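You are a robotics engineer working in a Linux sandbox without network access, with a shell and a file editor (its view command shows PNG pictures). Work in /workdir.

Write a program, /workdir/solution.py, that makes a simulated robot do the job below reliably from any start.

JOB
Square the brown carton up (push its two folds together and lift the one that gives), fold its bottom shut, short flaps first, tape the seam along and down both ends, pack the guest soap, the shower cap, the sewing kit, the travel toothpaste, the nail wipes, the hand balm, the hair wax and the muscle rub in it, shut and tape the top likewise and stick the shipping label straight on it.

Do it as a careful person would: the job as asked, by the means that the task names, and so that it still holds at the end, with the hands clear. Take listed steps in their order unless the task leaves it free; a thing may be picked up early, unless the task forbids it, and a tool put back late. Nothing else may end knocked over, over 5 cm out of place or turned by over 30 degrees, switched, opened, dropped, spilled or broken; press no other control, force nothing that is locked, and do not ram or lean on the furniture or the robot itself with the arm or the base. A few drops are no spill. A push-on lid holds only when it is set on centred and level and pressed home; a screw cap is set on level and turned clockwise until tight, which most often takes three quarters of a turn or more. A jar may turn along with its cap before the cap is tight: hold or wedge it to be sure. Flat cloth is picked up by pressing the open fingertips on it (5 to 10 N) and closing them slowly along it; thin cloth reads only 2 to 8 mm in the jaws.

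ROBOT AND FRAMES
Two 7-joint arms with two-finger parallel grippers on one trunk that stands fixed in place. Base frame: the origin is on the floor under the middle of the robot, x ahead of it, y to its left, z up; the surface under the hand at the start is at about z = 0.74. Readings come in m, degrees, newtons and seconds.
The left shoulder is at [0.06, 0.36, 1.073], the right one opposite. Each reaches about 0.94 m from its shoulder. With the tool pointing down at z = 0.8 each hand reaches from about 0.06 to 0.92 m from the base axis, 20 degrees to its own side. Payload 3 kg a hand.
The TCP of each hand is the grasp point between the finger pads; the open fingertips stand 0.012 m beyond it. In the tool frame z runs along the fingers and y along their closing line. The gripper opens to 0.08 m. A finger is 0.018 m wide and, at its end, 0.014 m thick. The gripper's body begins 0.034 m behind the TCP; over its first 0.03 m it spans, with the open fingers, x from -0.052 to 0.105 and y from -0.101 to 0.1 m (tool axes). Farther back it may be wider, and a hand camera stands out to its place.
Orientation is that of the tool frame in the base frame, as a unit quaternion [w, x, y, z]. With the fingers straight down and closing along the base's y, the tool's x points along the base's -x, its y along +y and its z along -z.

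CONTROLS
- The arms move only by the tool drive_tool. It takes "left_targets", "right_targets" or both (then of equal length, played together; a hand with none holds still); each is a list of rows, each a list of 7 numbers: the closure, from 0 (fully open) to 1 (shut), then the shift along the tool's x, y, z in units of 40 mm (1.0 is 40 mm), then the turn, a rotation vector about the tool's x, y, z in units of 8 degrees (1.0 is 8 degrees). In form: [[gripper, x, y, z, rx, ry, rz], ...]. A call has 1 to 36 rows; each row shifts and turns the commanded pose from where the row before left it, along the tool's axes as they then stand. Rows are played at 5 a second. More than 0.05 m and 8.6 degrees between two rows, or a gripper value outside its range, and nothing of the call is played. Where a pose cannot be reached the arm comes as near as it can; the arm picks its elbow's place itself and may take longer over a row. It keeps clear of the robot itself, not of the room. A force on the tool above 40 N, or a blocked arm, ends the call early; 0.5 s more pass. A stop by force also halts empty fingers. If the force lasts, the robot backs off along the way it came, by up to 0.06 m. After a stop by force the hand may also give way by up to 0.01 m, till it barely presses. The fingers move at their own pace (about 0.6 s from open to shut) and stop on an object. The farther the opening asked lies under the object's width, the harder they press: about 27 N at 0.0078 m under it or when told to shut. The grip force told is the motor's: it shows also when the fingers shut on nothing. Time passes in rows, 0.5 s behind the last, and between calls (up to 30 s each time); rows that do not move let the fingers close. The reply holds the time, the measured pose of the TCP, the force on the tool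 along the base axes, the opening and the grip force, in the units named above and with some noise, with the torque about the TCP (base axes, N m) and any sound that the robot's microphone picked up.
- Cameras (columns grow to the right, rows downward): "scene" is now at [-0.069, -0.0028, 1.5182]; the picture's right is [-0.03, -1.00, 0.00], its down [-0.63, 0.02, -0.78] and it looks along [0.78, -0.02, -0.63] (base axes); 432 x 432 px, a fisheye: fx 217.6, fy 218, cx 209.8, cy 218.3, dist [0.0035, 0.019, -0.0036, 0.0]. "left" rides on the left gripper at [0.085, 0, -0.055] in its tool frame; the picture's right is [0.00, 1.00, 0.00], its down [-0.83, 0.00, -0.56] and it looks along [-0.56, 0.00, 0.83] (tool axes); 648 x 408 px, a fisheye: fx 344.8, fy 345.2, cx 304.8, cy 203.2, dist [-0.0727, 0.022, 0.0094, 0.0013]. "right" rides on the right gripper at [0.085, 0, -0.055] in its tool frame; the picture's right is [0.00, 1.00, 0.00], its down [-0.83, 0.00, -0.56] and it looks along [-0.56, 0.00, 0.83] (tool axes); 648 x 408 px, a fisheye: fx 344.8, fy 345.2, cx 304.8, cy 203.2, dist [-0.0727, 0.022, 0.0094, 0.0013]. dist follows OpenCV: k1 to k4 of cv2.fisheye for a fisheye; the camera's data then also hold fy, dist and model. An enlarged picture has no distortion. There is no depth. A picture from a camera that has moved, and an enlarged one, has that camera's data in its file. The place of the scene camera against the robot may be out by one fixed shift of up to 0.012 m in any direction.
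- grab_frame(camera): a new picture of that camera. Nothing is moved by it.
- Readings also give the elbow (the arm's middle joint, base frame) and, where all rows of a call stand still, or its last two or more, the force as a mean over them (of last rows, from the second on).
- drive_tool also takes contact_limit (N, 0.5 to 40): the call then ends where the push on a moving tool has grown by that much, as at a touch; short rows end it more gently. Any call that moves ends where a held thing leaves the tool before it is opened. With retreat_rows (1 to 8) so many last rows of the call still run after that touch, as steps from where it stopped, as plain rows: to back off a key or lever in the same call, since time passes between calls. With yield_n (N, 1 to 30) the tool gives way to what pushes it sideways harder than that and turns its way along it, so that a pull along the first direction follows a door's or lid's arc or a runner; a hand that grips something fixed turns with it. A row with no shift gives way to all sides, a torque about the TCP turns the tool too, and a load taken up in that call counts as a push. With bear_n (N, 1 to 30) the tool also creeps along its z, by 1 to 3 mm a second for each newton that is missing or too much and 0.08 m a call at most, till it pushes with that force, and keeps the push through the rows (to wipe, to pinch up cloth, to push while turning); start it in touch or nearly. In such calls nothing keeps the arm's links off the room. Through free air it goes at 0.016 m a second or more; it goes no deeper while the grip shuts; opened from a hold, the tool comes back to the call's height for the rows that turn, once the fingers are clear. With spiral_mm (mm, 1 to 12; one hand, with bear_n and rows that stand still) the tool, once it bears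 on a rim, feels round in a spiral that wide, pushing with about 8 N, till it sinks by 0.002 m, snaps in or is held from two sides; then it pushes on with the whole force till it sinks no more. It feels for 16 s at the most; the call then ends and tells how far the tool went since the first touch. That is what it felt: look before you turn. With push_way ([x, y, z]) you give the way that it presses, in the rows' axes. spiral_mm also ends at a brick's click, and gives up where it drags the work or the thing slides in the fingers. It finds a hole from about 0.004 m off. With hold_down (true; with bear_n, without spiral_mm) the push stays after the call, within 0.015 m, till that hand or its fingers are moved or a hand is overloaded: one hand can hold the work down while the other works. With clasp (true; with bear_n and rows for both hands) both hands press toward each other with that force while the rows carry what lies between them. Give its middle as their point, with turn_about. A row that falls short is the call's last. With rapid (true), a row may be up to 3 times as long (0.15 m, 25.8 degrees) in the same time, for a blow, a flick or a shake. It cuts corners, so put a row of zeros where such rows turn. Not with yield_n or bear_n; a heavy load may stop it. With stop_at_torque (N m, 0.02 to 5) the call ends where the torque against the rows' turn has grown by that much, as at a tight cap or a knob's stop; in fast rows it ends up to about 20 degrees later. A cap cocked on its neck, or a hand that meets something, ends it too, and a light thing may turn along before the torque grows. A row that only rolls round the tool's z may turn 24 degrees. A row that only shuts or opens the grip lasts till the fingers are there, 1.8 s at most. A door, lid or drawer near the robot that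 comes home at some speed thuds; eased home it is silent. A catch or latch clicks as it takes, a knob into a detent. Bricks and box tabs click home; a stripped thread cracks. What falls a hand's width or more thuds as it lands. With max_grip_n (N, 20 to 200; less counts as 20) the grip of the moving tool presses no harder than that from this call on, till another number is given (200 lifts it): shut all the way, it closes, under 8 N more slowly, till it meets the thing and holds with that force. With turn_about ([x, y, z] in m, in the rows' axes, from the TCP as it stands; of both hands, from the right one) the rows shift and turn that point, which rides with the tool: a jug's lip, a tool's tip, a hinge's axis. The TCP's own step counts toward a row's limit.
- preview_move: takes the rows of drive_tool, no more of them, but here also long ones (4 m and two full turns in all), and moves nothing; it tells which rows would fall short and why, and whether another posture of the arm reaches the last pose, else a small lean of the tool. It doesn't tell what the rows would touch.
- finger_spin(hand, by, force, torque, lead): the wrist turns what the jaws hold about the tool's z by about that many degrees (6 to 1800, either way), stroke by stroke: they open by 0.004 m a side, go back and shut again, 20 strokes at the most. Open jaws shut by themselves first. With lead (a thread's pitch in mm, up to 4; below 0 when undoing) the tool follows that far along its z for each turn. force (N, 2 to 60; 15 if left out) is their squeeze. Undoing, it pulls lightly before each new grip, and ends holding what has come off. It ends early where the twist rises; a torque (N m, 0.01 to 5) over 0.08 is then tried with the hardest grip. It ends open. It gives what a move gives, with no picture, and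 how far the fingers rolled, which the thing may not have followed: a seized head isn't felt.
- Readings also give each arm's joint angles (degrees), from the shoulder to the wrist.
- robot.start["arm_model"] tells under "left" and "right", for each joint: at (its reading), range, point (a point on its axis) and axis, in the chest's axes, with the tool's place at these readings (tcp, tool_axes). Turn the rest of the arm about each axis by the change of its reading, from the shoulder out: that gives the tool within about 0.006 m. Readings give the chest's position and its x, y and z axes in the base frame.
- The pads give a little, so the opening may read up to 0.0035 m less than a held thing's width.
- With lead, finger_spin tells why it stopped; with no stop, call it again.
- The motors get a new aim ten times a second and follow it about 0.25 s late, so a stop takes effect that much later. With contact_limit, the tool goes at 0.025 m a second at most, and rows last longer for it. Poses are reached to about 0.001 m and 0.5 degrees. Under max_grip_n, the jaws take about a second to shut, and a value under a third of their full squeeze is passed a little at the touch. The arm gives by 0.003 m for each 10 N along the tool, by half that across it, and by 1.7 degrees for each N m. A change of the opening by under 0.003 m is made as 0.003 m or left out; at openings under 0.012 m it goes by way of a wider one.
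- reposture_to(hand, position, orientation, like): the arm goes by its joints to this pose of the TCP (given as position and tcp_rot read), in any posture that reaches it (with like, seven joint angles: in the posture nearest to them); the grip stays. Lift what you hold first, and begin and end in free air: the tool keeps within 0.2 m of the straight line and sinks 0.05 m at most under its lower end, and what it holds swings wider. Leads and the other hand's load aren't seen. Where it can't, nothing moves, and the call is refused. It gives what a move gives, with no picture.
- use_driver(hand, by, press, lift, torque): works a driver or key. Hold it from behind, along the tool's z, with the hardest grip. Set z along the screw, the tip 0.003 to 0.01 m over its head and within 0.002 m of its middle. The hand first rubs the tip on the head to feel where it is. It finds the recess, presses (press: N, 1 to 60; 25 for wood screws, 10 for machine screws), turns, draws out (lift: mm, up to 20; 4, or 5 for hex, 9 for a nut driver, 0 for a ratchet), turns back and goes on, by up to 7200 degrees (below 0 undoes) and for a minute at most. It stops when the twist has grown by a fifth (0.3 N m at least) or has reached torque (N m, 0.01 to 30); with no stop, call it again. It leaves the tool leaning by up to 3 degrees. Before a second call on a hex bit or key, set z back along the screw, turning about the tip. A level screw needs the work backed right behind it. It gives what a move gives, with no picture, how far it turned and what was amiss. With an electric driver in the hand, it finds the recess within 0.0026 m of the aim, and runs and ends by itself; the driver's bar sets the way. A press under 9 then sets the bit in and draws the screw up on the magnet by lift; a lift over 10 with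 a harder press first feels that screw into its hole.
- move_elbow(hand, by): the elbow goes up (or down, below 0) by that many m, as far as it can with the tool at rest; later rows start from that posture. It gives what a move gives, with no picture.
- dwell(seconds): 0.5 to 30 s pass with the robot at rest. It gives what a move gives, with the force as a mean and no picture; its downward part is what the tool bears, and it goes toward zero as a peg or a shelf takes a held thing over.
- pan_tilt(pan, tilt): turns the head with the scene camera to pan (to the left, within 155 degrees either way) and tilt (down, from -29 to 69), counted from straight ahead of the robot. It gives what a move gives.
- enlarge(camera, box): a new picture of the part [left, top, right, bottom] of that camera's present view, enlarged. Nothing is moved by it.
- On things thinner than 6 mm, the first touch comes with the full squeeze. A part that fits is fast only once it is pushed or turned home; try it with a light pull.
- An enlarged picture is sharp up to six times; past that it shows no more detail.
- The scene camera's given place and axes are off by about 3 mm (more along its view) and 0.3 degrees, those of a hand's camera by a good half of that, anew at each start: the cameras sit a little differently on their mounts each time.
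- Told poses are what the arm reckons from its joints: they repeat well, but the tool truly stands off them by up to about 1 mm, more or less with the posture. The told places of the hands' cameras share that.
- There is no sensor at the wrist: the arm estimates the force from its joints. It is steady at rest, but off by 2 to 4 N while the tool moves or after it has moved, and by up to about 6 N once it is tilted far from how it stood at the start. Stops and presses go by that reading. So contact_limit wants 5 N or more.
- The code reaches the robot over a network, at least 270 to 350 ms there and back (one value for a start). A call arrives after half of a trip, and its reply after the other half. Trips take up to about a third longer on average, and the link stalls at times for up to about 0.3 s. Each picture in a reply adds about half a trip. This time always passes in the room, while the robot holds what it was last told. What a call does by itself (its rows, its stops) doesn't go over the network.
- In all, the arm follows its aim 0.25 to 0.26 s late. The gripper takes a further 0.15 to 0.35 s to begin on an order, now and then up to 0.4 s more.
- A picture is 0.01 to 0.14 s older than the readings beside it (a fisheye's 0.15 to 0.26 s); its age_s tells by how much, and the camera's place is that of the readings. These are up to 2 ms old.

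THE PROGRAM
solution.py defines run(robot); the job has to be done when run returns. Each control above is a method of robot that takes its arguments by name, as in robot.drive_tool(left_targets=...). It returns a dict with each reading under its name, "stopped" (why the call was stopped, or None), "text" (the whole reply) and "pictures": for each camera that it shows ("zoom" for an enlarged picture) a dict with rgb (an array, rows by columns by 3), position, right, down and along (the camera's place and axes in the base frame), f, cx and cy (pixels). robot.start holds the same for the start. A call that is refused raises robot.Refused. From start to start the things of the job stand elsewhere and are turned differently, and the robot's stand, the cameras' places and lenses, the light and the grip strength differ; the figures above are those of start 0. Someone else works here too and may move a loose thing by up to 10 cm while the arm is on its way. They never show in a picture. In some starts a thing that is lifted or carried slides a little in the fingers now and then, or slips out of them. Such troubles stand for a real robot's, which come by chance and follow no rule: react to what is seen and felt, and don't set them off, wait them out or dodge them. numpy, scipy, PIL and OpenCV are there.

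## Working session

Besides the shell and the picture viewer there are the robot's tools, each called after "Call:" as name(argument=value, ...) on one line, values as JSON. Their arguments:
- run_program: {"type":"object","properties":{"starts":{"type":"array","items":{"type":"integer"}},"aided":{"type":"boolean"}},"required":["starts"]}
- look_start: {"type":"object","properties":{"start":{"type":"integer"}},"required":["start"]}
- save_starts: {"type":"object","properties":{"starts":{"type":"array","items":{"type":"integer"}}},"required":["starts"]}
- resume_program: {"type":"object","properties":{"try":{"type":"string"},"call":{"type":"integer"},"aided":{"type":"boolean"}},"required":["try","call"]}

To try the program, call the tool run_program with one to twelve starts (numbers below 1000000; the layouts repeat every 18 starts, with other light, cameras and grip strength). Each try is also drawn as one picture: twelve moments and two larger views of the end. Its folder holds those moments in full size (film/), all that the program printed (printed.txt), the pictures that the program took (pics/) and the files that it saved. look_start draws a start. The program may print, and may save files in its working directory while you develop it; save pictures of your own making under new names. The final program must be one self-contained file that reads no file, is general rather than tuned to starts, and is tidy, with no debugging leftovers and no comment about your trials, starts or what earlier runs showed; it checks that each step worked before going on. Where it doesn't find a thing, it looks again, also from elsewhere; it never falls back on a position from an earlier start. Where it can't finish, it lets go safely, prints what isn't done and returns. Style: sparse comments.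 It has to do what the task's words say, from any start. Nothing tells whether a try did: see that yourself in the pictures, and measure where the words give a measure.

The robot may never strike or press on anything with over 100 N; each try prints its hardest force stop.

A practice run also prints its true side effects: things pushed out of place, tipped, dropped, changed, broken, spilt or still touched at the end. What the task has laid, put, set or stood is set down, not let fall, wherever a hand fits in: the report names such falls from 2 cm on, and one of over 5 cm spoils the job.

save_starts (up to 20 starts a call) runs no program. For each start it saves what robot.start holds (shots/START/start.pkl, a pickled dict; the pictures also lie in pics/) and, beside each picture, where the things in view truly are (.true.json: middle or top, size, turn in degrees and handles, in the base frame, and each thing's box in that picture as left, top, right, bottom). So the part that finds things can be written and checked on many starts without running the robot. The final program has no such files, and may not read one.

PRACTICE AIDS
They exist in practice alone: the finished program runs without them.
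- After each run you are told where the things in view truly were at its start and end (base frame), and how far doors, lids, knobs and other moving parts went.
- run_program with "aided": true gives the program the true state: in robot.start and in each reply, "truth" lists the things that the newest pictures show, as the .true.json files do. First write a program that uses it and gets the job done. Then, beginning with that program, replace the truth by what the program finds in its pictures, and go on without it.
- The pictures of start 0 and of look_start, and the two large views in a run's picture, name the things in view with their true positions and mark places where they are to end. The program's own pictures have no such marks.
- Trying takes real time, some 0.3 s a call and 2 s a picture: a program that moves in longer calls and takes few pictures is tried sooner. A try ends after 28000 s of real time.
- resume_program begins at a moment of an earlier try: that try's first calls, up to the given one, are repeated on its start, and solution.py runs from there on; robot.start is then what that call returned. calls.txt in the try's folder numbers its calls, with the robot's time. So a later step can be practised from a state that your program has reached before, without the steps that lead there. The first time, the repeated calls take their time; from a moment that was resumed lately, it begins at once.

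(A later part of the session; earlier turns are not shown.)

```bash
cd /workdir; cat src/a_base.py src/e_arms.py src/z_run.py
```

```text
"""Squares a flat carton up, tapes its bottom, packs it, tapes its top and labels it."""
from dataclasses import dataclass

import cv2
import numpy as np
from scipy.spatial.transform import Rotation

SIDE = {'left': 1, 'right': -1}
TABLE = 0.74
TIP, HALF_FINGER = 0.012, 0.009

LONG, WIDE, CARD, FLAP = 0.22, 0.15, 0.0035, 0.075
LONG_CREASE, SHORT_CREASE = 0.051, 0.047  # above the carton's middle
TOP, END, FLANK = 0.0528, LONG / 2 + CARD, WIDE / 2 + CARD
TALL = LONG_CREASE + FLAP
LABEL_HEIGHT, LABEL_LONG, LABEL_WIDE = 0.075, 0.114, 0.076

# name: size, hue, least strength of colour, range of lightness
GOODS = {
    'guest soap': ((.062, .042, .026), 89, .4, (-3, 1)),
    'shower cap': ((.060, .040, .024), -58, .3, (0, 1)),
    'sewing kit': ((.064, .042, .022), 6, .85, (-.45, 1)),
    'travel toothpaste': ((.084, .028, .026), -168, .5, (-3, 1)),
    'nail wipes': ((.070, .030, .030), -38, .6, (-3, 0)),
    'hand balm': ((.040, .040, .036), -107, .4, (-3, 1)),
    'hair wax': ((.040, .040, .036), -7, .45, (-3, -.25)),
    'muscle rub': ((.040, .040, .036), 143, .45, (-3, 1)),
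}
# name: where in the carton its middle goes, and how far behind that the fingers hold it
BERTHS = {
    'guest soap': (0, -.023, -.008), 'shower cap': (.07, -.023, .017), 'sewing kit': (-.07, -.023, .017),
    'travel toothpaste': (.047, -.027, 0), 'nail wipes': (-.047, -.027, 0),
    'hand balm': (.052, .023, 0), 'hair wax': (.005, .023, 0), 'muscle rub': (-.052, .023, 0),
}
CARD_HUE, TAPE_HUE, GUN_HUE = 5, 11, -35


class Trouble(Exception):
    pass


# ---------------------------------------------------------------- geometry

def shift(x, y=None, z=None):
    T = np.eye(4)
    T[:3, 3] = x if y is None else (x, y, z)
    return T


def turn(axis, degrees):
    T = np.eye(4)
    i, j = {'x': (1, 2), 'y': (2, 0), 'z': (0, 1)}[axis]
    T[i, i] = T[j, j] = cos(degrees)
    T[j, i], T[i, j] = sin(degrees), -sin(degrees)
    return T


def sin(degrees):
    return np.sin(np.radians(degrees))


def cos(degrees):
    return np.cos(np.radians(degrees))


def wrap(degrees, period=360):
    return (degrees + period / 2) % period - period / 2


def flat(x, y, yaw, z=TABLE):
    return shift(x, y, z) @ turn('z', yaw)


def yaw_of(T):
    return np.degrees(np.arctan2(T[1, 0], T[0, 0]))


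def apply(T, points):
    return np.asarray(points, float) @ T[:3, :3].T + T[:3, 3]


def inverse(T):
    return np.linalg.inv(T)


def rotvec(T):
    return Rotation.from_matrix(T[:3, :3]).as_rotvec()


def apart(A, B):
    D = inverse(A) @ B
    return np.linalg.norm(D[:3, 3]), np.degrees(np.linalg.norm(rotvec(D)))


def blend(A, B, share):
    T = shift(A[:3, 3] + (B[:3, 3] - A[:3, 3]) * share)
    T[:3, :3] = A[:3, :3] @ Rotation.from_rotvec(rotvec(inverse(A) @ B) * share).as_matrix()
    return T


def raised(T, by):
    return shift(0, 0, by) @ T


def tool(point, heading=0., lean=0., roll=0.):
    """Fingers down, then leant so that they point along `heading`. Unless rolled, the camera is behind them."""
    return shift(point) @ turn('z', heading) @ turn('y', 180 - lean) @ turn('z', roll)


def fingertip(point, heading=0., lean=0., edge=0):
    """The tool with its tip at a point: the tip's middle, or its edge toward (1) or away from (-1) the heading."""
    return tool(point, heading, lean) @ shift(edge * HALF_FINGER, 0, -TIP)


def both(path):
    return {hand: path(side) for hand, side in SIDE.items()}


def block(xs, ys, zs):
    return np.array([[x, y, z] for x in xs for y in ys for z in zs], float)


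def drum(x, y, radius, zs):
    return np.array([[x + radius * cos(a), y + radius * sin(a), z] for a in range(0, 360, 20) for z in zs])


def placed(T, parts):
    return [apply(T, part) for part in parts]


# ---------------------------------------------------------------- moving

def heading_of(T):
    return np.degrees(np.arctan2(-T[..., 1, 0] - T[..., 0, 1], T[..., 1, 1] - T[..., 0, 0]))


def from_shoulder(hand, point):
    return point - (.06, .36 * SIDE[hand], 1.073)


def twist(hand, T):
    """How far the wrist is rolled from the middle of its range."""
    out = from_shoulder(hand, T[..., :3, 3])
    return wrap(heading_of(T) - np.degrees(np.arctan2(out[..., 1], out[..., 0])) + 45 * SIDE[hand])


def reachable(hand, T, limit=.708):
    wrist = from_shoulder(hand, T[..., :3, 3] - .2104 * T[..., :3, 2])
    along = (wrist * T[..., :3, 2]).sum(-1)
    across = np.sqrt((wrist ** 2).sum(-1) - along ** 2)
    return (np.hypot(along, across - .088) < limit) & (abs(twist(hand, T)) < 155)


def sweep(hand, A, B):
    """Poses from A to B, with the wrist rolling the way round that it can."""
    by = wrap(heading_of(B) - heading_of(A))
    if max(A[2, 2], B[2, 2]) < -.6:
        by += 360 * round((twist(hand, B) - twist(hand, A) - by) / 360)
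    return [blend(A, B @ turn('z', by), share) @ turn('z', -by * share) for share in np.linspace(0, 1, 5)]


class Arms:
    def __init__(self, robot):
        self.robot, self.now, self.said = robot, robot.start, ''
        self.aim = {hand: self.pose(hand) for hand in SIDE}
        self.opening = {hand: self.width(hand) for hand in SIDE}

    def pose(self, hand):
        T = shift(self.now[hand + '_position'])
        T[:3, :3] = Rotation.from_quat(np.roll(self.now[hand + '_tcp_rot'], -1)).as_matrix()
        return T

    def width(self, hand):
        return self.now[hand + '_width']

    def force(self, hand):
        return np.array(self.now[hand + '_force'])

    def view(self, hand):
        return View(self.robot.grab_frame(camera=hand)['pictures'][hand], self.pose(hand), self.width(hand))

    def sync(self, *hands):
        for hand in hands:
            self.aim[hand] = self.pose(hand)

    def row(self, hand, T):
        step, self.aim[hand] = inverse(self.aim[hand]) @ T, T
        return [float(v) for v in (np.clip(1 - self.opening[hand] / .08, 0, 1), *step[:3, 3] / .04, *np.degrees(rotvec(step)) / 8)]

    def go(self, left=None, right=None, speed=.22, spin=40., rest=0, **options):
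        """Drives the hands, in step, through a pose or a list of poses each."""
        paths = {hand: [self.aim[hand], *np.reshape(path, (-1, 4, 4))]
                 for hand, path in zip(SIDE, (left, right)) if path is not None}
        legs = max(map(len, paths.values())) - 1
        paths = {hand: path + path[-1:] * (legs + 2 - len(path)) for hand, path in paths.items()}
        rows = [5 * max(max(np.divide(apart(*path[i:i + 2]), (speed, spin))) for path in paths.values()) for i in range(legs)]
        marks = np.cumsum([0] + [n + 1e-9 if n < 2 else np.ceil(n) for n in rows])
        steps = np.interp(np.linspace(0, marks[-1], int(np.ceil(marks[-1])) + 1)[1:], marks, range(legs + 1))
        steps = [*steps] + [legs] * rest
        for first in range(0, len(steps), 36):
            targets = {hand + '_targets': [self.row(hand, blend(*path[int(s):int(s) + 2], s % 1)) for s in steps[first:first + 36]]
                       for hand, path in paths.items()}
            self.now = self.robot.drive_tool(**targets, **options)
            self.said += self.now['text']
            if self.now['stopped']:
                self.sync(*paths)
                raise Trouble(self.now['stopped'])
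            if 'out of reach' in self.now['text']:
                self.sync(*paths)
        if any((np.array(apart(self.aim[hand], path[-1])) > (.006, 4)).any() for hand, path in paths.items()):
            raise Trouble('a pose is out of reach')

    def travel(self, height, speed=.22, **goals):
        """Up to a height, across and down to the goals, all of it in free air."""
        def lifted(T):
            return raised(T, max(0, height - T[2, 3]))
        self.go(**{hand: sweep(hand, lifted(self.aim[hand]), lifted(goal)) + [goal] for hand, goal in goals.items()},
                speed=speed, rest=1)
        self.sync(*goals)

    def move_by(self, speed=.15, **shifts):
        self.go(**{hand: shift(by) @ self.aim[hand] for hand, by in shifts.items()}, speed=speed)

    def jaws(self, hand, opening):
        self.opening[hand] = opening
        self.go(**{hand: self.aim[hand]}, rest=3)
        return self.width(hand)

    def reposture(self, hand, T, like):
        try:
            self.now = self.robot.reposture_to(hand=hand, position=T[:3, 3].tolist(), like=like,
                                               orientation=np.roll(Rotation.from_matrix(T[:3, :3]).as_quat(), 1).tolist())
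        except self.robot.Refused as refusal:
            raise Trouble(str(refusal))
        self.sync(hand)
        if self.now['stopped']:
            raise Trouble(self.now['stopped'])


def run(robot):
    job = Job(robot)
    steps = [
        ('finding the things', job.survey, 2),
        ('making room', job.make_room, 6),
        ('squaring the carton up', job.square_up, 3),
        ('standing it on end', job.stand_up, 3),
        ('folding the short bottom flaps', job.fold_short_bottom, 3),
        ('turning it seam forward', job.straighten, 3),
        ('folding the long bottom flaps', job.fold_long_bottom, 3),
        ('taping the bottom', job.shut_bottom, 4),
        ('turning it over', job.turn_over, 3),
        ('spreading the top flaps', job.splay, 3),
        ('packing the goods', job.pack, 8),
        ('folding the short top flaps', job.fold_short_top, 3),
        ('shutting and taping the top', job.shut_top, 4),
        ('sticking the label on', job.stick_label, 3),
    ]
    for done, (_, step, tries) in enumerate(steps):
        try:
            job.attempt(step, tries)
        except Trouble as trouble:
            print(f'Stopped because {trouble}. Not done:', ', '.join(name for name, *_ in steps[done:]))
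            return
```

```bash
cd /workdir; cat src/g_poses.py src/f_plan.py
```

```text
# ---------------------------------------------------------------- where the hands go, in the carton's frames

def way(degrees):
    return np.array([cos(degrees), sin(degrees)])


def at_folds(left, right, left_lean, right_lean):
    """A fingertip of each hand at (y, z) on the lying carton, the cameras facing each other."""
    return {'left': fingertip((0, *left), 90, -left_lean, -1), 'right': fingertip((0, *right), -90, right_lean, -1)}


def squeezing(angle, squeeze):
    """The left fold held down and the right one lifted, both pushed together."""
    left = LONG / 2 + .002 - squeeze + CARD * sin(angle) * (angle > 30), np.interp(angle, (15, 35), (.0036, .0061))
    right = -LONG / 2 - WIDE * cos(angle) + squeeze, WIDE * sin(angle) - .004
    return at_folds(left, right, 10, np.interp(angle, (10, 40), (8, 0)))


def bending(angle, wall=None, gap=0.):
    """The tube bent to an angle; it rolls up on its right lower edge, so that its right wall stands at `wall`."""
    wall = np.interp(angle, (0, 35, 50, 60, 90, 120, 150), (0, 35, 48, 52, 65, 82, 100)) if wall is None else wall
    foot = np.array([-LONG / 2 + np.interp(angle, (35, 90, 150), (0, -.02, 0)), CARD])
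    up, out, lean = way(180 - wall), CARD * way(90 - wall) + (gap, 0), .4 * max(0, angle - 70)
    left = foot + LONG * way(angle - wall) + .01 * up + out
    right = foot + WIDE * up - out - .007 * way(180 - max(wall, 90 - lean))
    return at_folds(left, right, max(10, wall - 28), -lean)


def clasping(frame, half):
    return both(lambda side: frame @ fingertip((0, side * half, 0), 90 * side, -80, -1))


def on_flap(angle, along, off, out=WIDE / 2, crease=LONG_CREASE):
    """The point (outward, up) that lies `along` a flap from its crease and `off` its outer face."""
    return (out + CARD / 2, crease) + along * way(90 + angle) + (off + CARD / 2) * way(angle)


def on_short_flap(angle, along, off):
    return on_flap(angle, along, off, LONG / 2, SHORT_CREASE)


def tucking_across(side, angle, gap=0.):
    """The back of a wide open finger on a short flap, while the seam runs from left to right."""
    out, z = on_short_flap(angle, .035, gap)
    return turn('z', -90) @ fingertip((0, side * (out + .053), z))


def tucking(side, angle, gap=0.):
    """A finger of the open left hand on the near short flap, the shut right hand on the far one."""
    thick, aside = (.013, .0465) if side > 0 else (.026, 0)
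    out, z = on_short_flap(angle, .05, gap + thick / 2 * abs(cos(angle)) + .003 * sin(angle))
    return fingertip((-side * (out + aside), 0, z), 90 * side, -20)


def on_long_flap(side, angle, along, lean, gap=0., face=1, x=0.):
    """Fingertips on the outer (1) or inner (-1) face of a long flap."""
    out, z = on_flap(angle, along, face * (CARD / 2 + gap + HALF_FINGER * abs(cos(angle + lean))) - CARD / 2)
    return fingertip((x, side * out, z), -90 * side, lean)


def folding(side, angle, gap=0.):
    return on_long_flap(side, angle, .05, np.interp(angle, (0, 90), (45, 30)), gap)


def splaying(side, angle, gap=0.):
    return on_long_flap(side, angle, .045, 15, gap, -1)


def shoving(side, angle, gap=0., x=0.):
    """Fingers that slant by 45 degrees: their backs lift a splayed long flap by its edge, then their tips fold it."""
    if angle >= -45:
        return on_long_flap(side, angle, np.interp(angle, (-45, 20), (.06, .048)), 45, gap, x=x)
    out, z = on_flap(angle, FLAP, 0) - .015 * way(45) - (HALF_FINGER + gap) * way(135)
    return fingertip((x, side * out, z), -90 * side, 45)


def palming(gap):
    """The left hand's body across both short flaps, its shut fingers between them."""
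    return tool((0, .042, SHORT_CREASE + CARD / 2 + gap), -90, -5) @ shift(0, 0, .034)


def straddling(gap, angle=90):
    """The left hand's fingers on either side of the seam at its near end, the outer one on the left flap."""
    out, z = on_flap(angle, .048, gap)
    return fingertip((-.097, out - .029, z), 0, 20, -1)


def steadying(gap):
    return fingertip((0, .06, TOP + gap), -90, 40, -1)


GUN_GRIP = tool((-.032, -.0175, .032), 0, 16.5)
ROLLER = inverse(GUN_GRIP) @ shift(.1415, -.0505, .029)
ROLLER_RADIUS, HANDLE = .012, .022


def rolling(x, z, tilt):
    """The hand that holds the gun nose down, its roller across the seam at (x, z), tilted toward the robot."""
    return shift(x, 0, z) @ turn('y', 90 - tilt) @ turn('x', 90) @ inverse(ROLLER)


# ---------------------------------------------------------------- choosing grips and places

@dataclass
class Grip:
    hand: str
    pose: np.ndarray  # of the tool, in the good's frame
    width: float
    opening: float
    cost: float


class Obstacles:
    def __init__(self, heights):
        self.heights = heights
        self.tight, self.roomy = Plan.grown(heights, .003), Plan.grown(heights, .01)

    def cost(self, hand, poses, opening, limit=.708):
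        """For each pose of the tool: 0 where the hand has room, 1 where it has little, else infinite."""
        cost = np.full(len(poses), np.inf)
        fine = reachable(hand, poses, limit) & reachable(hand, raised(poses, .18), limit)
        points = hand_points(opening) @ poses[fine, :3, :3].transpose(0, 2, 1) + poses[fine, None, :3, 3]
        tight, roomy = ((points[..., 2] - TABLE - Plan.at(grid, points)).min(1) > .002 for grid in (self.tight, self.roomy))
        cost[fine] = np.where(roomy, 0, np.where(tight, 1, np.inf))
        return cost


def grips(good, obstacles, packing, limit=.708):
    """The ways to take a good where it stands, the best first. For packing it is taken across, and nearly from above."""
    length, width, height = good.size
    steepest = (15 if good.round else 25) if packing else 45
    ways = [(heading, width, 0) for heading in range(0, 360, 15 if good.round else 180)]
    if not good.round and not packing and length < .072:
        ways += [(90, length, 1), (270, length, 1)]
    found = []
    for hand in SIDE:
        for heading, across, penalty in ways:
            most = .004 if good.round else (length + width - across) / 2 - .012
            offsets = [BERTHS[good.name][2]] if packing else np.linspace(-most, most, 5)
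            tries = [(lean, offset) for lean in range(-steepest, steepest + 1, 5) for offset in offsets]
            poses = np.array([turn('z', heading) @ tool((-offset, 0, min(height - .002, .032)), 0, lean) for lean, offset in tries])
            for slack in (.024, .012):
                opening = min(across + slack, .08)
                costs = obstacles.cost(hand, good.pose @ poses, opening, limit) + abs(twist(hand, good.pose @ poses)) / 300
                costs += [abs(lean) / 30 + abs(offset) * 40 - 60 * (opening - across) + penalty for lean, offset in tries]
                best = costs.argmin()
                if costs[best] < np.inf:
                    far_side = SIDE[hand] * good.pose[1, 3] < -.02
                    found.append(Grip(hand, poses[best], across, opening, costs[best] + far_side))
    return sorted(found, key=lambda grip: grip.cost)


def free_place(good, grip, now, later, allowed):
    """The best place within `allowed` to which this grip can bring the good now, and from which it can be packed later."""
    length, width, height = good.size
    cells = Plan.POINTS[::5, ::5][allowed[::5, ::5]]
    places = np.repeat([turn('z', yaw) for yaw in range(0, 360, 30)], len(cells), 0)
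    places[:, :3, 3] = np.tile(cells, (12, 1))
    foot = drum(0, 0, width / 2, [0]) if good.round else block(np.linspace(-.5, .5, 7) * length, (-width / 2, width / 2), [0])
    foot = foot @ places[:, :3, :3].transpose(0, 2, 1) + places[:, None, :3, 3]
    gap = Plan.at(Plan.depth(now.heights < .002), foot).min(1)
    fine = Plan.at(allowed, foot).all(1) & (gap > .012)
    places, gap = places[fine], gap[fine]
    cost = now.cost(grip.hand, places @ grip.pose, grip.opening) + np.interp(gap, (.012, .036, .1), (2, 0, .6))
    cost += np.min([later.cost(grip.hand, places @ tool((0, 0, height - .002), heading), width + .024)
                    for heading in range(0, 360, 90 if good.round else 180)], 0)
    cost += abs(twist(grip.hand, places @ grip.pose) - twist(grip.hand, good.pose @ grip.pose)) / 400
    cost += np.linalg.norm(places[:, :2, 3] - good.pose[:2, 3], axis=1)
    return (cost.min(), places[cost.argmin()]) if len(cost) else (np.inf, None)


def pull(good, obstacles):
    """A hand, its shut fingertips' pose on the good's top, and the poses through which they draw it within reach."""
    hand = 'left' if good.pose[1, 3] > 0 else 'right'
    out = from_shoulder(hand, good.pose[:3, 3])
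    outward = np.degrees(np.arctan2(out[1], out[0]))
    middle = good.pose[:3, 3] + (0, 0, good.size[2])
    presses = np.array([fingertip(middle - short * np.array([*way(outward), 0]), outward + 180 + aside, -lean, 1)
                        for short in (0, .004, .008) for lean in (30, 35, 40, 45) for aside in (0, -15, 15)])
    fine = obstacles.cost(hand, presses, 0, .712) < np.inf
    if not fine.any():
        return None
    press = inverse(good.pose) @ presses[fine.argmax()]
    for distance in (.04, .06, .08, .1):
        for aside in (0, -30, 30, -60, 60):
            for spin in [0] if good.round else (0, -20, 20, -40, 40):
                end = shift(*-distance * way(outward + aside), 0) @ good.pose @ turn('z', spin)
                path = np.array([blend(good.pose, end, share) for share in np.linspace(0, 1, 6)])
                clear = not any(Plan.at(obstacles.heights, good.shape(pose)[0]).any() for pose in path[1:])
                if clear and (obstacles.cost(hand, path @ press, 0, .712) < np.inf).all():
                    if grips(Good(good.name, good.size, good.round, end), obstacles, False, .698):
                        return hand, press, path
```

```bash
cd /workdir; sed -n 1,300p src/h_job.py
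```

```text
# ---------------------------------------------------------------- the job

def within(frame, poses):
    return {hand: frame @ np.array(path) for hand, path in poses.items()}


def through(poses):
    return {hand: [pair[hand] for pair in poses] for hand in SIDE}


def require(condition, trouble):
    if not condition:
        raise Trouble(trouble)


class Job:
    def __init__(self, robot):
        self.arms = Arms(robot)
        self.table = self.clutter = self.spot = self.gun = self.label = None
        self.tube, self.angle = None, 0
        self.carton, self.height, self.flaps = None, TALL, np.zeros(4)
        self.goods, self.unpacked = [], list(GOODS)
        self.held = None

    def let_go(self):
        """Sets down what a hand still holds, where it came from, and lifts both hands clear."""
        arms = self.arms
        arms.sync(*SIDE)
        if self.held:
            (hand, home), self.held = self.held, None
            if arms.width(hand) > .015:
                arms.travel(self.carry_height(), **{hand: raised(home, .02)})
                arms.go(**{hand: raised(home, .001)}, speed=.03)
        for hand in SIDE:
            if arms.opening[hand] < arms.width(hand) - .002:
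                arms.jaws(hand, min(arms.width(hand) + .015, .08))
        away = {hand: (0, .03 * side * (arms.aim[hand][2, 2] > -.5), .01) for hand, side in SIDE.items()}
        arms.move_by(**away)
        arms.move_by(**{hand: (0, 0, max(0, 1 - arms.aim[hand][2, 3])) for hand in SIDE})

    def look_again(self):
        if self.spot is None:
            return
        if self.unpacked:
            self.look_for_goods()
        if self.carton is None:
            self.look_at_tube()
        else:
            self.look_at_carton(self.carton, self.flaps)

    def attempt(self, step, tries):
        for left in reversed(range(tries)):
            try:
                return step()
            except Trouble:
                self.let_go()
                if not left:
                    raise
            self.look_again()

    # ------------------------------------------------------------ looking

    def fixtures(self):
        return [part for pose, shape in ((self.gun, GUN), (self.label, FEEDER)) if pose is not None for part in placed(pose, shape)]

    def loose(self, but=None):
        return [part for good in self.goods if good is not but for part in good.shape()]

    def card(self):
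        if self.carton is None:
            return placed(self.tube, tube_shape(self.angle if self.angle > 6 else 0))
        return placed(self.carton, carton_shape(self.height, self.flaps))

    def overviews(self):
        """Pictures of the whole table, each time from elsewhere."""
        for x, aside in ((.66, 0), (.6, -.08), (.64, .07)):
            views = []
            self.arms.opening.update(left=.08, right=.08)
            for y in ((.33, -.18), (.08, -.48)):
                self.arms.travel(1.05, **{hand: tool((x, y[i] + aside, 1.11), 0, -12) for i, hand in enumerate(SIDE)})
                views += [self.arms.view(hand) for hand in SIDE]
            yield views

    def survey(self):
        for views in self.overviews():
            self.table = find_table(views)
            self.gun, self.label = find_gun(views, self.table), find_label(views, self.table)
            tube = find_tube(views, self.table, self.fixtures())
            if tube and self.gun is not None and self.label is not None:
                self.tube, self.angle = tube
                if self.see_goods(views):
                    break
        else:
            raise Trouble('not all things of the job were found')
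        self.clutter = find_clutter(views, self.table, self.fixtures() + self.card() + self.loose())
        x = max(.645, Plan.POINTS[self.table][:, 0].min() + .1)
        self.spot = flat(x, max(0, self.gun[1, 3] + .34), -400 * (x - .645))

    def see_goods(self, views):
        self.goods = find_goods(views, self.table, self.fixtures() + self.card(), self.unpacked)
        return len(self.goods) == len(self.unpacked)

    def look_for_goods(self):
        require(any(self.see_goods(views) for views in self.overviews()), 'one of the goods is lost')

    def close_views(self):
        """Pictures of the carton's place from the front corners, each time from elsewhere."""
        x, y = self.spot[:2, 3]
        height = 1.12 if self.height > TOP else 1.05
        for back, aside in ((.13, .22), (.17, .16), (.08, .27)):
            self.arms.opening.update(left=0, right=0)
            self.arms.travel(height - .06, **both(lambda side: tool((x - back, y + side * aside, height))))
            yield [self.arms.view(hand) for hand in SIDE]

    def look_at_tube(self):
        for views in self.close_views():
            if found := find_tube(views, self.table, self.fixtures() + self.loose()):
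                self.tube, self.angle = found
                return
        raise Trouble('the carton does not lie where it should')

    def look_at_carton(self, expected, flaps):
        for views in self.close_views():
            if found := find_carton(views, self.table, self.fixtures() + self.loose(), self.height, expected, flaps):
                self.carton, self.flaps = found
                return views
        raise Trouble('the carton does not stand as it should')

    # ------------------------------------------------------------ goods

    def obstacles(self, parts):
        return Obstacles(np.maximum(Plan.heights(self.fixtures() + parts), self.clutter))

    def carry_height(self):
        return .88 if self.carton is None else .96

    def flat_spot(self):
        return flat(self.spot[0, 3], self.spot[1, 3] + .036, 0)

    def lane(self):
        """The part of the table that the carton, the hands and the gun need."""
        room = [block((-.3, x), (-.3, y), [1]) for x, y in ((.105, .245), (.135, .155), (.275, .05))]
        parts = placed(flat(*self.spot[:2, 3], 0), room)
        if self.carton is None:
            parts += [np.vstack(placed(self.tube, tube_shape(0)) + placed(self.flat_spot(), tube_shape(0)))]
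        return Plan.grown(Plan.heights(parts), .008) > 0

    def open_carton(self):
        return placed(raised(self.spot, TOP), carton_shape(TOP, (0, 0, -78, -78)))

    def approach(self, good, hand, pose, opening):
        """Brings the hand over the good, has a close look, and goes down to `pose` in the good's frame."""
        arms = self.arms
        other, = set(SIDE) - {hand}
        parked = tool((.5, .45 * SIDE[other], 1.05))
        if apart(arms.aim[other], parked)[0] > .02:
            arms.travel(self.carry_height(), **{other: parked})
        arms.opening[hand] = max(opening, .04)
        arms.travel(self.carry_height(), **{hand: raised(good.pose @ pose, .06)})
        evidence = good_evidence([arms.view(hand)], self.table, self.fixtures() + self.card() + self.loose(good))
        seen, fit = evidence.locate(good.shape(np.eye(4)), *good.pose[:2, 3], [yaw_of(good.pose)], .004)
        if good.round:
            seen[:3, :3] = good.pose[:3, :3]
        distance, angle = apart(seen, good.pose)
        require(fit > .2 and distance < .012 and angle < 15, f'the {good.name} is not where it was')
        good.pose, arms.opening[hand] = seen, opening
        arms.go(**{hand: [raised(seen @ pose, z) for z in (.06, .03)]}, speed=.06)
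        arms.go(**{hand: seen @ pose}, contact_limit=12)

    def take(self, good, grip):
        self.approach(good, grip.hand, grip.pose, grip.opening)
        require(abs(self.arms.jaws(grip.hand, 0) - grip.width) < .005, f'the {good.name} is not well gripped')
        self.held = grip.hand, good.pose @ grip.pose

    def draw_near(self, candidates):
        for good in candidates:
            if plan := pull(good, self.obstacles(self.card() + self.loose(good))):
                hand, press, path = plan
                move = inverse(good.pose) @ path
                self.approach(good, hand, raised(press, .004), 0)
                self.arms.go(**{hand: good.pose @ raised(press, -.003)}, speed=.02)
                self.arms.go(**{hand: good.pose @ move @ raised(press, -.003)}, speed=.04, spin=15)
                self.arms.move_by(**{hand: (0, 0, .06)})
                good.pose = good.pose @ move[-1]
                return True

    def release(self, good, grip, slack):
        width = self.arms.width(grip.hand)
        require(width > .015, f'the {good.name} slipped out')
        self.arms.jaws(grip.hand, min(width + slack, .08))
        self.held = None
        self.arms.move_by(**{grip.hand: (0, 0, self.carry_height() - self.arms.aim[grip.hand][2, 3])})

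    def set_aside(self, candidates):
        """Moves one of these goods to a free place."""
        later = self.obstacles(self.open_carton())
        allowed = (Plan.depth(self.table) > .025) & ~self.lane()
        for good in candidates:
            now = self.obstacles(self.card() + self.loose(good))
            plans = [(*free_place(good, grip, now, later, allowed), grip) for grip in grips(good, now, False)[:4]]
            cost, place, grip = min(plans, key=lambda plan: plan[0] + plan[2].cost, default=(np.inf, None, None))
            if cost < np.inf:
                self.take(good, grip)
                self.arms.travel(self.carry_height(), **{grip.hand: raised(place @ grip.pose, .02)})
                self.arms.go(**{grip.hand: raised(place @ grip.pose, .001)}, speed=.03)
                self.release(good, grip, grip.opening - grip.width)
                good.pose = place
                return True

    def make_room(self):
        """Clears the carton's lane of goods, and slides the flat carton to its spot."""
        later = self.obstacles(self.open_carton())
        for _ in range(3 * len(GOODS)):
            lane = self.lane()
            awkward = [good for good in self.goods if Plan.at(lane, good.shape()[0]).any() or not grips(good, later, True)]
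            awkward.sort(key=lambda good: good.pose[0, 3])
            if self.set_aside(awkward):
                continue
            distance, angle = apart(self.tube, self.flat_spot())
            if self.angle < 12 and (distance > .012 or angle > 4):
                self.slide_flat()
            elif not self.draw_near(awkward):
                require(not any(Plan.at(lane, good.shape()[0]).any() for good in self.goods), 'goods stay in the way')
                return
        raise Trouble('the goods stay in the way')

    def put_in(self, good, grip):
        x, y, behind = BERTHS[good.name]
        heading = 180 if x < 0 else 0
        berth = self.carton @ shift(x, y, LONG_CREASE + CARD - .034) @ turn('z', heading) @ tool((-behind, 0, 0))
        self.take(good, grip)
        self.arms.travel(self.carry_height(), **{grip.hand: raised(berth, self.carry_height() - berth[2, 3])})
        self.arms.go(**{grip.hand: raised(berth, .075)}, speed=.12)
        try:
            self.arms.go(**{grip.hand: berth}, contact_limit=12)
        except Trouble:
            require(self.arms.pose(grip.hand)[2, 3] < berth[2, 3] + .02, f'the {good.name} does not go in')
        self.release(good, grip, .012)
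        self.goods.remove(good)
        self.unpacked.remove(good.name)

    def pack(self):
        for _ in range(2 * len(GOODS)):
            for good in self.goods:
                if ways := grips(good, self.obstacles(self.card() + self.loose(good)), True):
                    self.put_in(good, ways[0])
                    break
            else:
                if not self.goods:
                    return self.look_at_carton(self.carton, self.flaps)
                require(self.set_aside(self.goods) or self.draw_near(self.goods), 'the goods cannot be reached')
        raise Trouble('the goods cannot be taken')

    # ------------------------------------------------------------ the carton

    def slide_flat(self):
        def pressing(pose, z):
            return within(pose, {'left': fingertip((-.02, .05, z), 0, 15, 1), 'right': fingertip((0, -.2, z), -90)})
        goal = self.flat_spot()
        self.arms.opening.update(left=.04, right=.04)
        self.arms.travel(.9, **pressing(self.tube, .025))
        self.arms.go(**pressing(self.tube, .0055), speed=.03, rest=1)
        self.arms.go(**through([pressing(blend(self.tube, goal, share), .0055) for share in (.5, 1)]), speed=.08, spin=15, rest=1)
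        self.arms.go(**pressing(goal, .03))
        self.look_at_tube()

    def bend_open(self):
        arms, tube, start = self.arms, self.tube, self.angle
        arms.opening.update(left=.06, right=.06)
        if start < 12:
            arms.travel(.9, **within(raised(tube, .025), squeezing(2.3, -.006)))
            arms.go(**within(tube, squeezing(2.3, -.006)), speed=.03, rest=1)
            arms.go(**within(tube, squeezing(2.3, .017)), speed=.03, rest=2)
            lifting = [squeezing(*pair) for pair in ((6, .016), (10, .014), (15, .01), (20, .007), (30, .004), (35, .003))]
            arms.go(**within(tube, through(lifting)), speed=.03, rest=1)
            start = 35
        else:
            arms.travel(1, **within(raised(tube, .03), bending(start, start, .015)))
            arms.go(**within(tube, through([bending(start, start, .015), bending(start, start)])), speed=.05)
        arms.go(**within(tube, through([bending(angle) for angle in np.linspace(start, 137, 21)])), speed=.06, rest=2)
        back = [bending(130), bending(120), bending(110, 90), bending(100, 90), bending(90, 82)]
        arms.go(**within(tube, through(back)), speed=.06)
        arms.move_by(left=(0, .03, .02), right=(0, -.03, .02))

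    def square_up(self):
        for _ in range(6):
            distance, angle = apart(self.tube, self.flat_spot())
            if self.angle > 72:
                return
            if self.angle < 12 and (distance > .012 or angle > 4):
                self.slide_flat()
            else:
                self.bend_open()
                self.look_at_tube()
        raise Trouble('the carton does not open')

    def tip_over(self, start, hold, half, end, lift):
        """Clasps the carton, whose middle is at `start`, and tips it forward by a quarter turn to stand at `end`."""
```

```bash
cd /workdir; sed -n 300,580p src/h_job.py
```

```text
        """Clasps the carton, whose middle is at `start`, and tips it forward by a quarter turn to stand at `end`."""
        def at(share, z, squeeze=.007):
            middle = blend(start, end, share)
            return clasping(raised(middle, z - middle[2, 3]) @ turn('y', 90 * share) @ hold, half - squeeze)
        arms = self.arms
        arms.opening.update(left=.04, right=.04)
        arms.go(**at(0, start[2, 3] + .05, -.045), rest=1)
        arms.sync(*SIDE)
        arms.go(**at(0, start[2, 3], -.012), speed=.1)
        arms.go(**at(0, start[2, 3]), speed=.03, rest=2)
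        require(arms.force('left')[1] - arms.force('right')[1] > 10, 'the carton is not between the hands')
        path = (0, start[2, 3] + .03), (.17, lift), (.5, lift + .005), (.8, lift), (1, end[2, 3] + .015)
        arms.go(**through([at(*step) for step in path]), speed=.08, spin=22, rest=1)
        arms.go(**at(1, end[2, 3] + .001), speed=.02, rest=2)
        arms.go(**at(1, end[2, 3] + .001, -.02), speed=.08)

    def stand_up(self):
        middle = self.tube @ shift(0, -(WIDE / 2 + .028) * cos(self.angle), FLANK)
        end = flat(self.spot[0, 3] + .02, self.spot[1, 3], 0, TABLE + TALL)
        self.tip_over(middle, shift(0, 0, .028) @ turn('y', -30), END, end, .9)
        self.arms.move_by(left=(0, .02, .1), right=(0, -.02, .1))
        self.look_at_carton(end @ turn('z', 90), np.zeros(4))

    def straighten(self):
        """Turns and shifts the carton to its spot by a pinch on a long flap."""
        goal = raised(self.spot, self.height)
        pinch = tool((0, FLANK - CARD / 2, TALL - .015), 180)
        for _ in range(3):
            distance, angle = apart(self.carton, goal)
            if distance < .012 and angle < 4:
                return
            self.arms.opening['left'] = .04
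            self.arms.travel(goal[2, 3] + .17, left=raised(self.carton @ pinch, .04))
            self.arms.go(left=self.carton @ pinch, speed=.08)
            self.arms.jaws('left', 0)
            self.arms.go(left=[raised(blend(self.carton, goal, share), .002) @ pinch for share in np.linspace(0, 1, 7)], speed=.1, spin=30)
            self.arms.go(left=goal @ pinch, speed=.02)
            self.arms.jaws('left', .04)
            self.arms.move_by(left=(0, 0, .05))
            self.look_at_carton(goal, self.flaps)
        raise Trouble('the carton cannot be turned')

    def fold_short_bottom(self):
        def tuck(angles, gap=0.):
            return within(self.carton, both(lambda side: [tucking_across(side, angle, gap) for angle in angles]))
        self.arms.opening.update(left=.08, right=.08)
        self.arms.travel(1.05, **within(raised(self.carton, .04), both(lambda side: tucking_across(side, 0, .025))))
        self.arms.go(**tuck([0], .015))
        self.arms.go(**tuck(np.linspace(0, 150, 13)), speed=.05, rest=2)
        self.arms.go(**tuck(np.linspace(150, 60, 7)), speed=.08)
        self.arms.move_by(left=(0, .03, .09), right=(0, -.03, .09))
        self.look_at_carton(self.carton, (85, 85, 0, 0))
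        require(min(self.flaps[:2]) > 45, 'the short bottom flaps are not folded')

    def fold_long_bottom(self):
        def fold(angles, gap=0.):
            return within(self.carton, both(lambda side: [folding(side, angle, gap) for angle in angles]))
        arms = self.arms
        arms.opening.update(left=.06, right=.06)
        arms.travel(1.05, **within(raised(self.carton, .04), both(lambda side: folding(side, 0, .035))))
        arms.go(**fold([0], .012))
        arms.go(**fold(np.linspace(0, 90, 10)), speed=.05, rest=1)
        arms.go(**fold(np.linspace(80, 30, 5)), speed=.08)
        arms.move_by(left=(0, .03, .05), right=(0, -.03, .05))
        self.look_at_carton(self.carton, (90, 90, 45, 45))
        require(min(self.flaps[2:]) > 25, 'the long bottom flaps are not folded')

    def shut_bottom(self):
        arms = self.arms
        arms.opening['left'] = .07
        arms.travel(1.02, left=self.carton @ straddling(.08))
        arms.go(left=self.carton @ straddling(.029), speed=.08, rest=1)
        for gap, opening, speed in ((.009, .058, .05), (-.009, .05, .03)):
            arms.opening['left'] = opening
            arms.go(left=self.carton @ straddling(gap), speed=speed)
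        self.tape()

    def turn_over(self):
        middle = self.carton
        on_end, upright = (flat(*self.spot[:2, 3], 0, TABLE + z) for z in (END, TOP))
        self.tip_over(middle, shift(0, 0, .015) @ turn('y', -55), FLANK, on_end, .92)
        self.tip_over(on_end, shift(-.04, 0, 0) @ turn('y', -90), FLANK, upright, .92)
        self.arms.move_by(left=(0, .04, .1), right=(0, -.04, .1))
        self.height = TOP
        self.look_at_carton(upright, np.zeros(4))
        self.straighten()

    def splay(self):
        def push(angles, gap=0.):
            return within(self.carton, both(lambda side: [splaying(side, angle, gap) for angle in angles]))
        arms = self.arms
        arms.opening.update(left=.06, right=.06)
        arms.travel(.98, **within(raised(self.carton, .06), both(lambda side: splaying(side, 0, .016))))
        arms.go(**push([0], .016), speed=.1)
        arms.go(**push(np.linspace(0, -145, 13)), speed=.06, rest=2)
        arms.go(**push(np.linspace(-145, -30, 7)), speed=.1)
        arms.move_by(left=(0, 0, .08), right=(0, 0, .08))
        self.look_at_carton(self.carton, (0, 0, -78, -78))
        require(max(self.flaps[2:]) < -60, 'the long top flaps are not spread')

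    def fold_short_top(self):
        def tuck(angles, gap=0.):
            return within(self.carton, both(lambda side: [tucking(side, angle, gap) for angle in angles]))
        arms = self.arms
        arms.opening.update(left=.08, right=0)
        arms.travel(.98, **both(lambda side: shift(0, .05 * side, .07) @ self.carton @ tucking(side, 0, .012)))
        arms.go(**within(raised(self.carton, .06), both(lambda side: tucking(side, 0, .012))))
        arms.go(**tuck([0], .012), speed=.1)
        arms.go(**tuck(np.linspace(0, 112, 9)), speed=.06, rest=2)
        arms.go(**tuck(np.linspace(112, 40, 7)), speed=.1)
        arms.move_by(left=(0, 0, .07), right=(0, 0, .07))
        arms.move_by(left=(0, .12, 0), right=(0, -.12, 0))
        self.look_at_carton(self.carton, (55, 55, *self.flaps[2:]))
        require(min(self.flaps[:2]) > 35, 'the short top flaps are not folded')

    def shut_top(self):
        def shove(side, angles, gap=0.):
            return [carton @ shoving(side, angle, gap, .06 if side < 0 else 0) for angle in angles]
        arms, carton = self.arms, self.carton
        arms.opening.update(left=0, right=.05)
        arms.travel(.98, left=carton @ palming(.12), right=shift(0, -.03, .08) @ shove(-1, [-78], .02)[0])
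        arms.go(carton @ palming(.05), shove(-1, [-78], .02), speed=.1)
        arms.go([carton @ palming(.01), carton @ palming(-.005)], speed=.04, rest=1)
        arms.go(right=shove(-1, np.linspace(-78, 62, 13)), speed=.08, rest=1)
        arms.go(carton @ palming(.1), speed=.08)
        arms.opening['left'] = .05
        arms.go(shift(0, .03, .1) @ shove(1, [-78], .02)[0], shove(-1, (70, 80, 88)), speed=.1)
        arms.go(shove(1, [-78], .02), shove(-1, [90], -.002), speed=.1, rest=1)
        arms.go(shove(1, np.linspace(-78, 80, 14)), speed=.08, rest=2)
        arms.go(shove(1, np.linspace(70, -20, 6)) + [shift(0, .02, .05) @ shove(1, [-20])[0]], speed=.1)
        arms.opening['left'] = .058
        arms.travel(0, left=raised(carton @ straddling(.012, 0), .05))
        arms.go(carton @ straddling(.012, 0), speed=.1)
        arms.go([carton @ straddling(0, angle) for angle in np.linspace(0, 80, 7)], speed=.06)
        arms.go(carton @ straddling(-.009), speed=.03, rest=1)
        arms.move_by(right=(0, -.08, .08))
        self.tape()

    # ------------------------------------------------------------ tape

    def gun_grip(self):
        """The grip on the gun's handle, tilted no more than it takes to keep the hand off the label's feeder."""
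        feeder = Obstacles(Plan.heights(placed(self.label, FEEDER)))
        tilts = np.arange(0, 15, 2)
        poses = np.array([self.gun @ GUN_GRIP @ turn('x', tilt) for tilt in tilts])
        best = np.isfinite(feeder.cost('right', poses, .055)).argmax()
        return poses[best], tilts[best]

    def take_gun(self):
        arms = self.arms
        arms.opening['right'] = .055
        arms.travel(.93, right=self.gun @ shift(-.04, 0, .16) @ GUN_GRIP)
        found = find_gun([arms.view('right')], self.table, self.gun)
        require(found is not None, 'the tape gun is not where it was')
        self.gun = found
        grip, _ = self.gun_grip()
        arms.travel(0, right=raised(grip, .04))
        arms.go(right=grip, contact_limit=12)
        require(abs(arms.jaws('right', 0) - HANDLE) < .005, 'the tape gun is not well gripped')

    def over_gun(self):
        return shift(.66, self.gun[1, 3], max(.97, self.carton[2, 3] + .15)) @ tool((0, 0, 0))

    def put_gun_back(self):
        arms = self.arms
        grip, tilt = self.gun_grip()
        home = raised(grip, .001 + .08 * sin(tilt))
        out = (arms.aim['right'] @ ROLLER - self.carton)[:3, 3]
        if abs(out[1]) < .15:
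            arms.move_by(right=.04 * out / np.linalg.norm(out) + (0, 0, .015))
            arms.go(right=[shift(0, -.14, .06) @ arms.aim['right'], self.over_gun()])
        arms.travel(.88, right=raised(home, .03))
        arms.go(right=home, speed=.03, rest=1)
        arms.jaws('right', .06)
        arms.move_by(right=(0, 0, .15))

    def tape(self):
        """The left hand already holds both long flaps down."""
        self.take_gun()
        try:
            self.roll_tape()
        finally:
            if self.arms.width('right') > .015:
                self.put_gun_back()
        self.arms.move_by(left=(0, .02, .06))
        self.look_at_carton(self.carton, np.full(4, 90))
        require(min(self.flaps) > 70, 'the tape does not hold the flaps')

    def roll_tape(self):
        """Up the far end, along the seam and down the near end, where the blade cuts it."""
        arms, r, tail = self.arms, ROLLER_RADIUS, TOP - .065
        error = np.zeros(3)

        def roll(*points, **options):
            arms.go(right=[self.carton @ shift(error) @ rolling(*point) for point in points], **{'speed': .035, **options})

        def bear(point, axis, preload):
            """Moves on until the roller lags behind its aim by the preload."""
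            for _ in range(4):
                roll(point, speed=.02, rest=1)
                lag = (inverse(self.carton) @ (arms.pose('right') - arms.aim['right']) @ ROLLER)[axis, 3]
                if abs(preload - lag) < .002:
                    return
                error[axis] -= preload - lag
            raise Trouble('the tape gun does not meet the carton')

        arms.go(right=[raised(arms.aim['right'], .1), self.over_gun()], speed=.15)
        above = self.carton @ rolling(END + .025, TOP + .05, 0)
        arms.go(right=[shift(0, -.15, 0) @ above, above], rest=1)
        arms.sync('right')
        roll((END + .025, tail, 0), speed=.1)
        bear((END + r - .007, tail, 0), 0, .007)
        arms.said = ''
        roll((END + r - .007, TOP + r, 0), (END - .002, TOP + r + .001, 0), (END - .008, TOP + r + .001, 0), speed=.03)
        bear((END - .015, TOP + r - .004, 0), 2, .0035)
        roll((END - .04, TOP + r - .004, 0))
        require('heard: rip' in arms.said, 'the tape did not stick to the far end')
        arms.go([self.carton @ straddling(.014), self.carton @ steadying(.01)])
        arms.go(self.carton @ steadying(-.008), speed=.03)
        for x, tilt in ((0, 5), (.015 - END, 10)):
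            roll((x, TOP + r - .004, tilt), speed=.04)
        roll(*[(.015 * (1 - share) - END, TOP + r - .004, 10 + 50 * share) for share in np.linspace(0, 1, 6)], speed=.08, spin=20)
        roll(*[(-END - (r - .002) * sin(angle), TOP + (r - .004) * cos(angle), 60) for angle in (0, 30, 60, 90)], speed=.03)
        roll((.005 - END - r, TOP - .015, 60), (.005 - END - r, tail, 60), speed=.03, rest=1)
        roll((-.005 - END - r, tail, 60), (-.005 - END - r, TOP - .04, 55), (-END - r, TOP - .04, 45), spin=15)
        arms.said = ''
        for deeper in (.002, .004, .006):
            roll((deeper - END - r, TOP - .04, 40), spin=15, rest=2)
            if 'snap' in arms.said:
                break

    # ------------------------------------------------------------ the label

    def stick_label(self):
        def pinching(back):
            return raised(self.label, LABEL_HEIGHT + .001) @ tool((-.031, 0, 0), 0, 56, 90) @ shift(0, 0, -.0175 - back)

        def laying(slope, x, z):
            return place @ tool((x, 0, z), 0, 90 - slope, 90)

        def pinning(x, y, gap):
            return place @ fingertip((x, y, gap), -90, 45, -1)

        arms = self.arms
        place = self.carton @ shift(0, -.036, TOP)
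        arms.opening['right'] = .05
        arms.travel(.98, left=tool((.55, .35, 1)), right=self.label @ tool((-.05, 0, LABEL_HEIGHT + .14), 0, 14))
        found = find_label([arms.view('right')], self.table, self.label)
        require(found is not None, 'the label is not where it was')
        self.label = found
        arms.reposture('right', raised(pinching(.05), .1), [-30, 45, 15, 100, 135, 20, -65])
        arms.go(right=pinching(.04), speed=.1)
        arms.go(right=pinching(0), speed=.04)
        arms.jaws('right', 0)
        arms.go(right=[self.label @ shift(x, 0, z) @ inverse(self.label) @ pinching(0) for x, z in ((-.01, .02), (-.03, .12))], speed=.05)
        arms.reposture('right', tool((.6, -.25, 1.02), 170), [10, 10, 10, 115, 0, 55, -150])
        arms.reposture('right', laying(35, -.011, .14), [40, 35, -5, 115, -114, 32, -117])
        arms.opening['left'] = .052
        arms.travel(0, left=shift(0, .1, 0) @ pinning(.0725, .025, .05))
        path = (35, -.011, .085), (35, -.014, .072), (42, -.026, .056), (50, -.035, .038), (58, -.038, .022)
        arms.go(right=[laying(*step) for step in path], speed=.04, spin=15)
        arms.go(pinning(.0725, .025, .012), speed=.1)
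        arms.go(pinning(.0725, .025, -.006), speed=.03, rest=1)
        arms.jaws('right', .012)
        arms.go(right=[laying(58, x, z) for x, z in ((-.044, .021), (-.056, .021), (-.064, .022), (-.08, .025))], speed=.02)
        arms.go(right=[laying(58, -.1, .08), shift(0, -.2, .06) @ laying(58, -.1, .08)])
        arms.move_by(left=(0, 0, .015))
        arms.opening['left'] = .042
        for x in (.021, .007, -.007, -.021):
            arms.go(pinning(x, .005, .008), speed=.05, rest=1)
            arms.go(pinning(x, .005, -.005), speed=.03, rest=1)
            arms.go(pinning(x, .005, .008), speed=.05)
        arms.move_by(left=(0, .1, .1))
        arms.reposture('right', tool((.6, -.25, 1.02), 170), [10, 10, 10, 115, 0, 55, -150])
        self.look_at_carton(self.carton, self.flaps)
```

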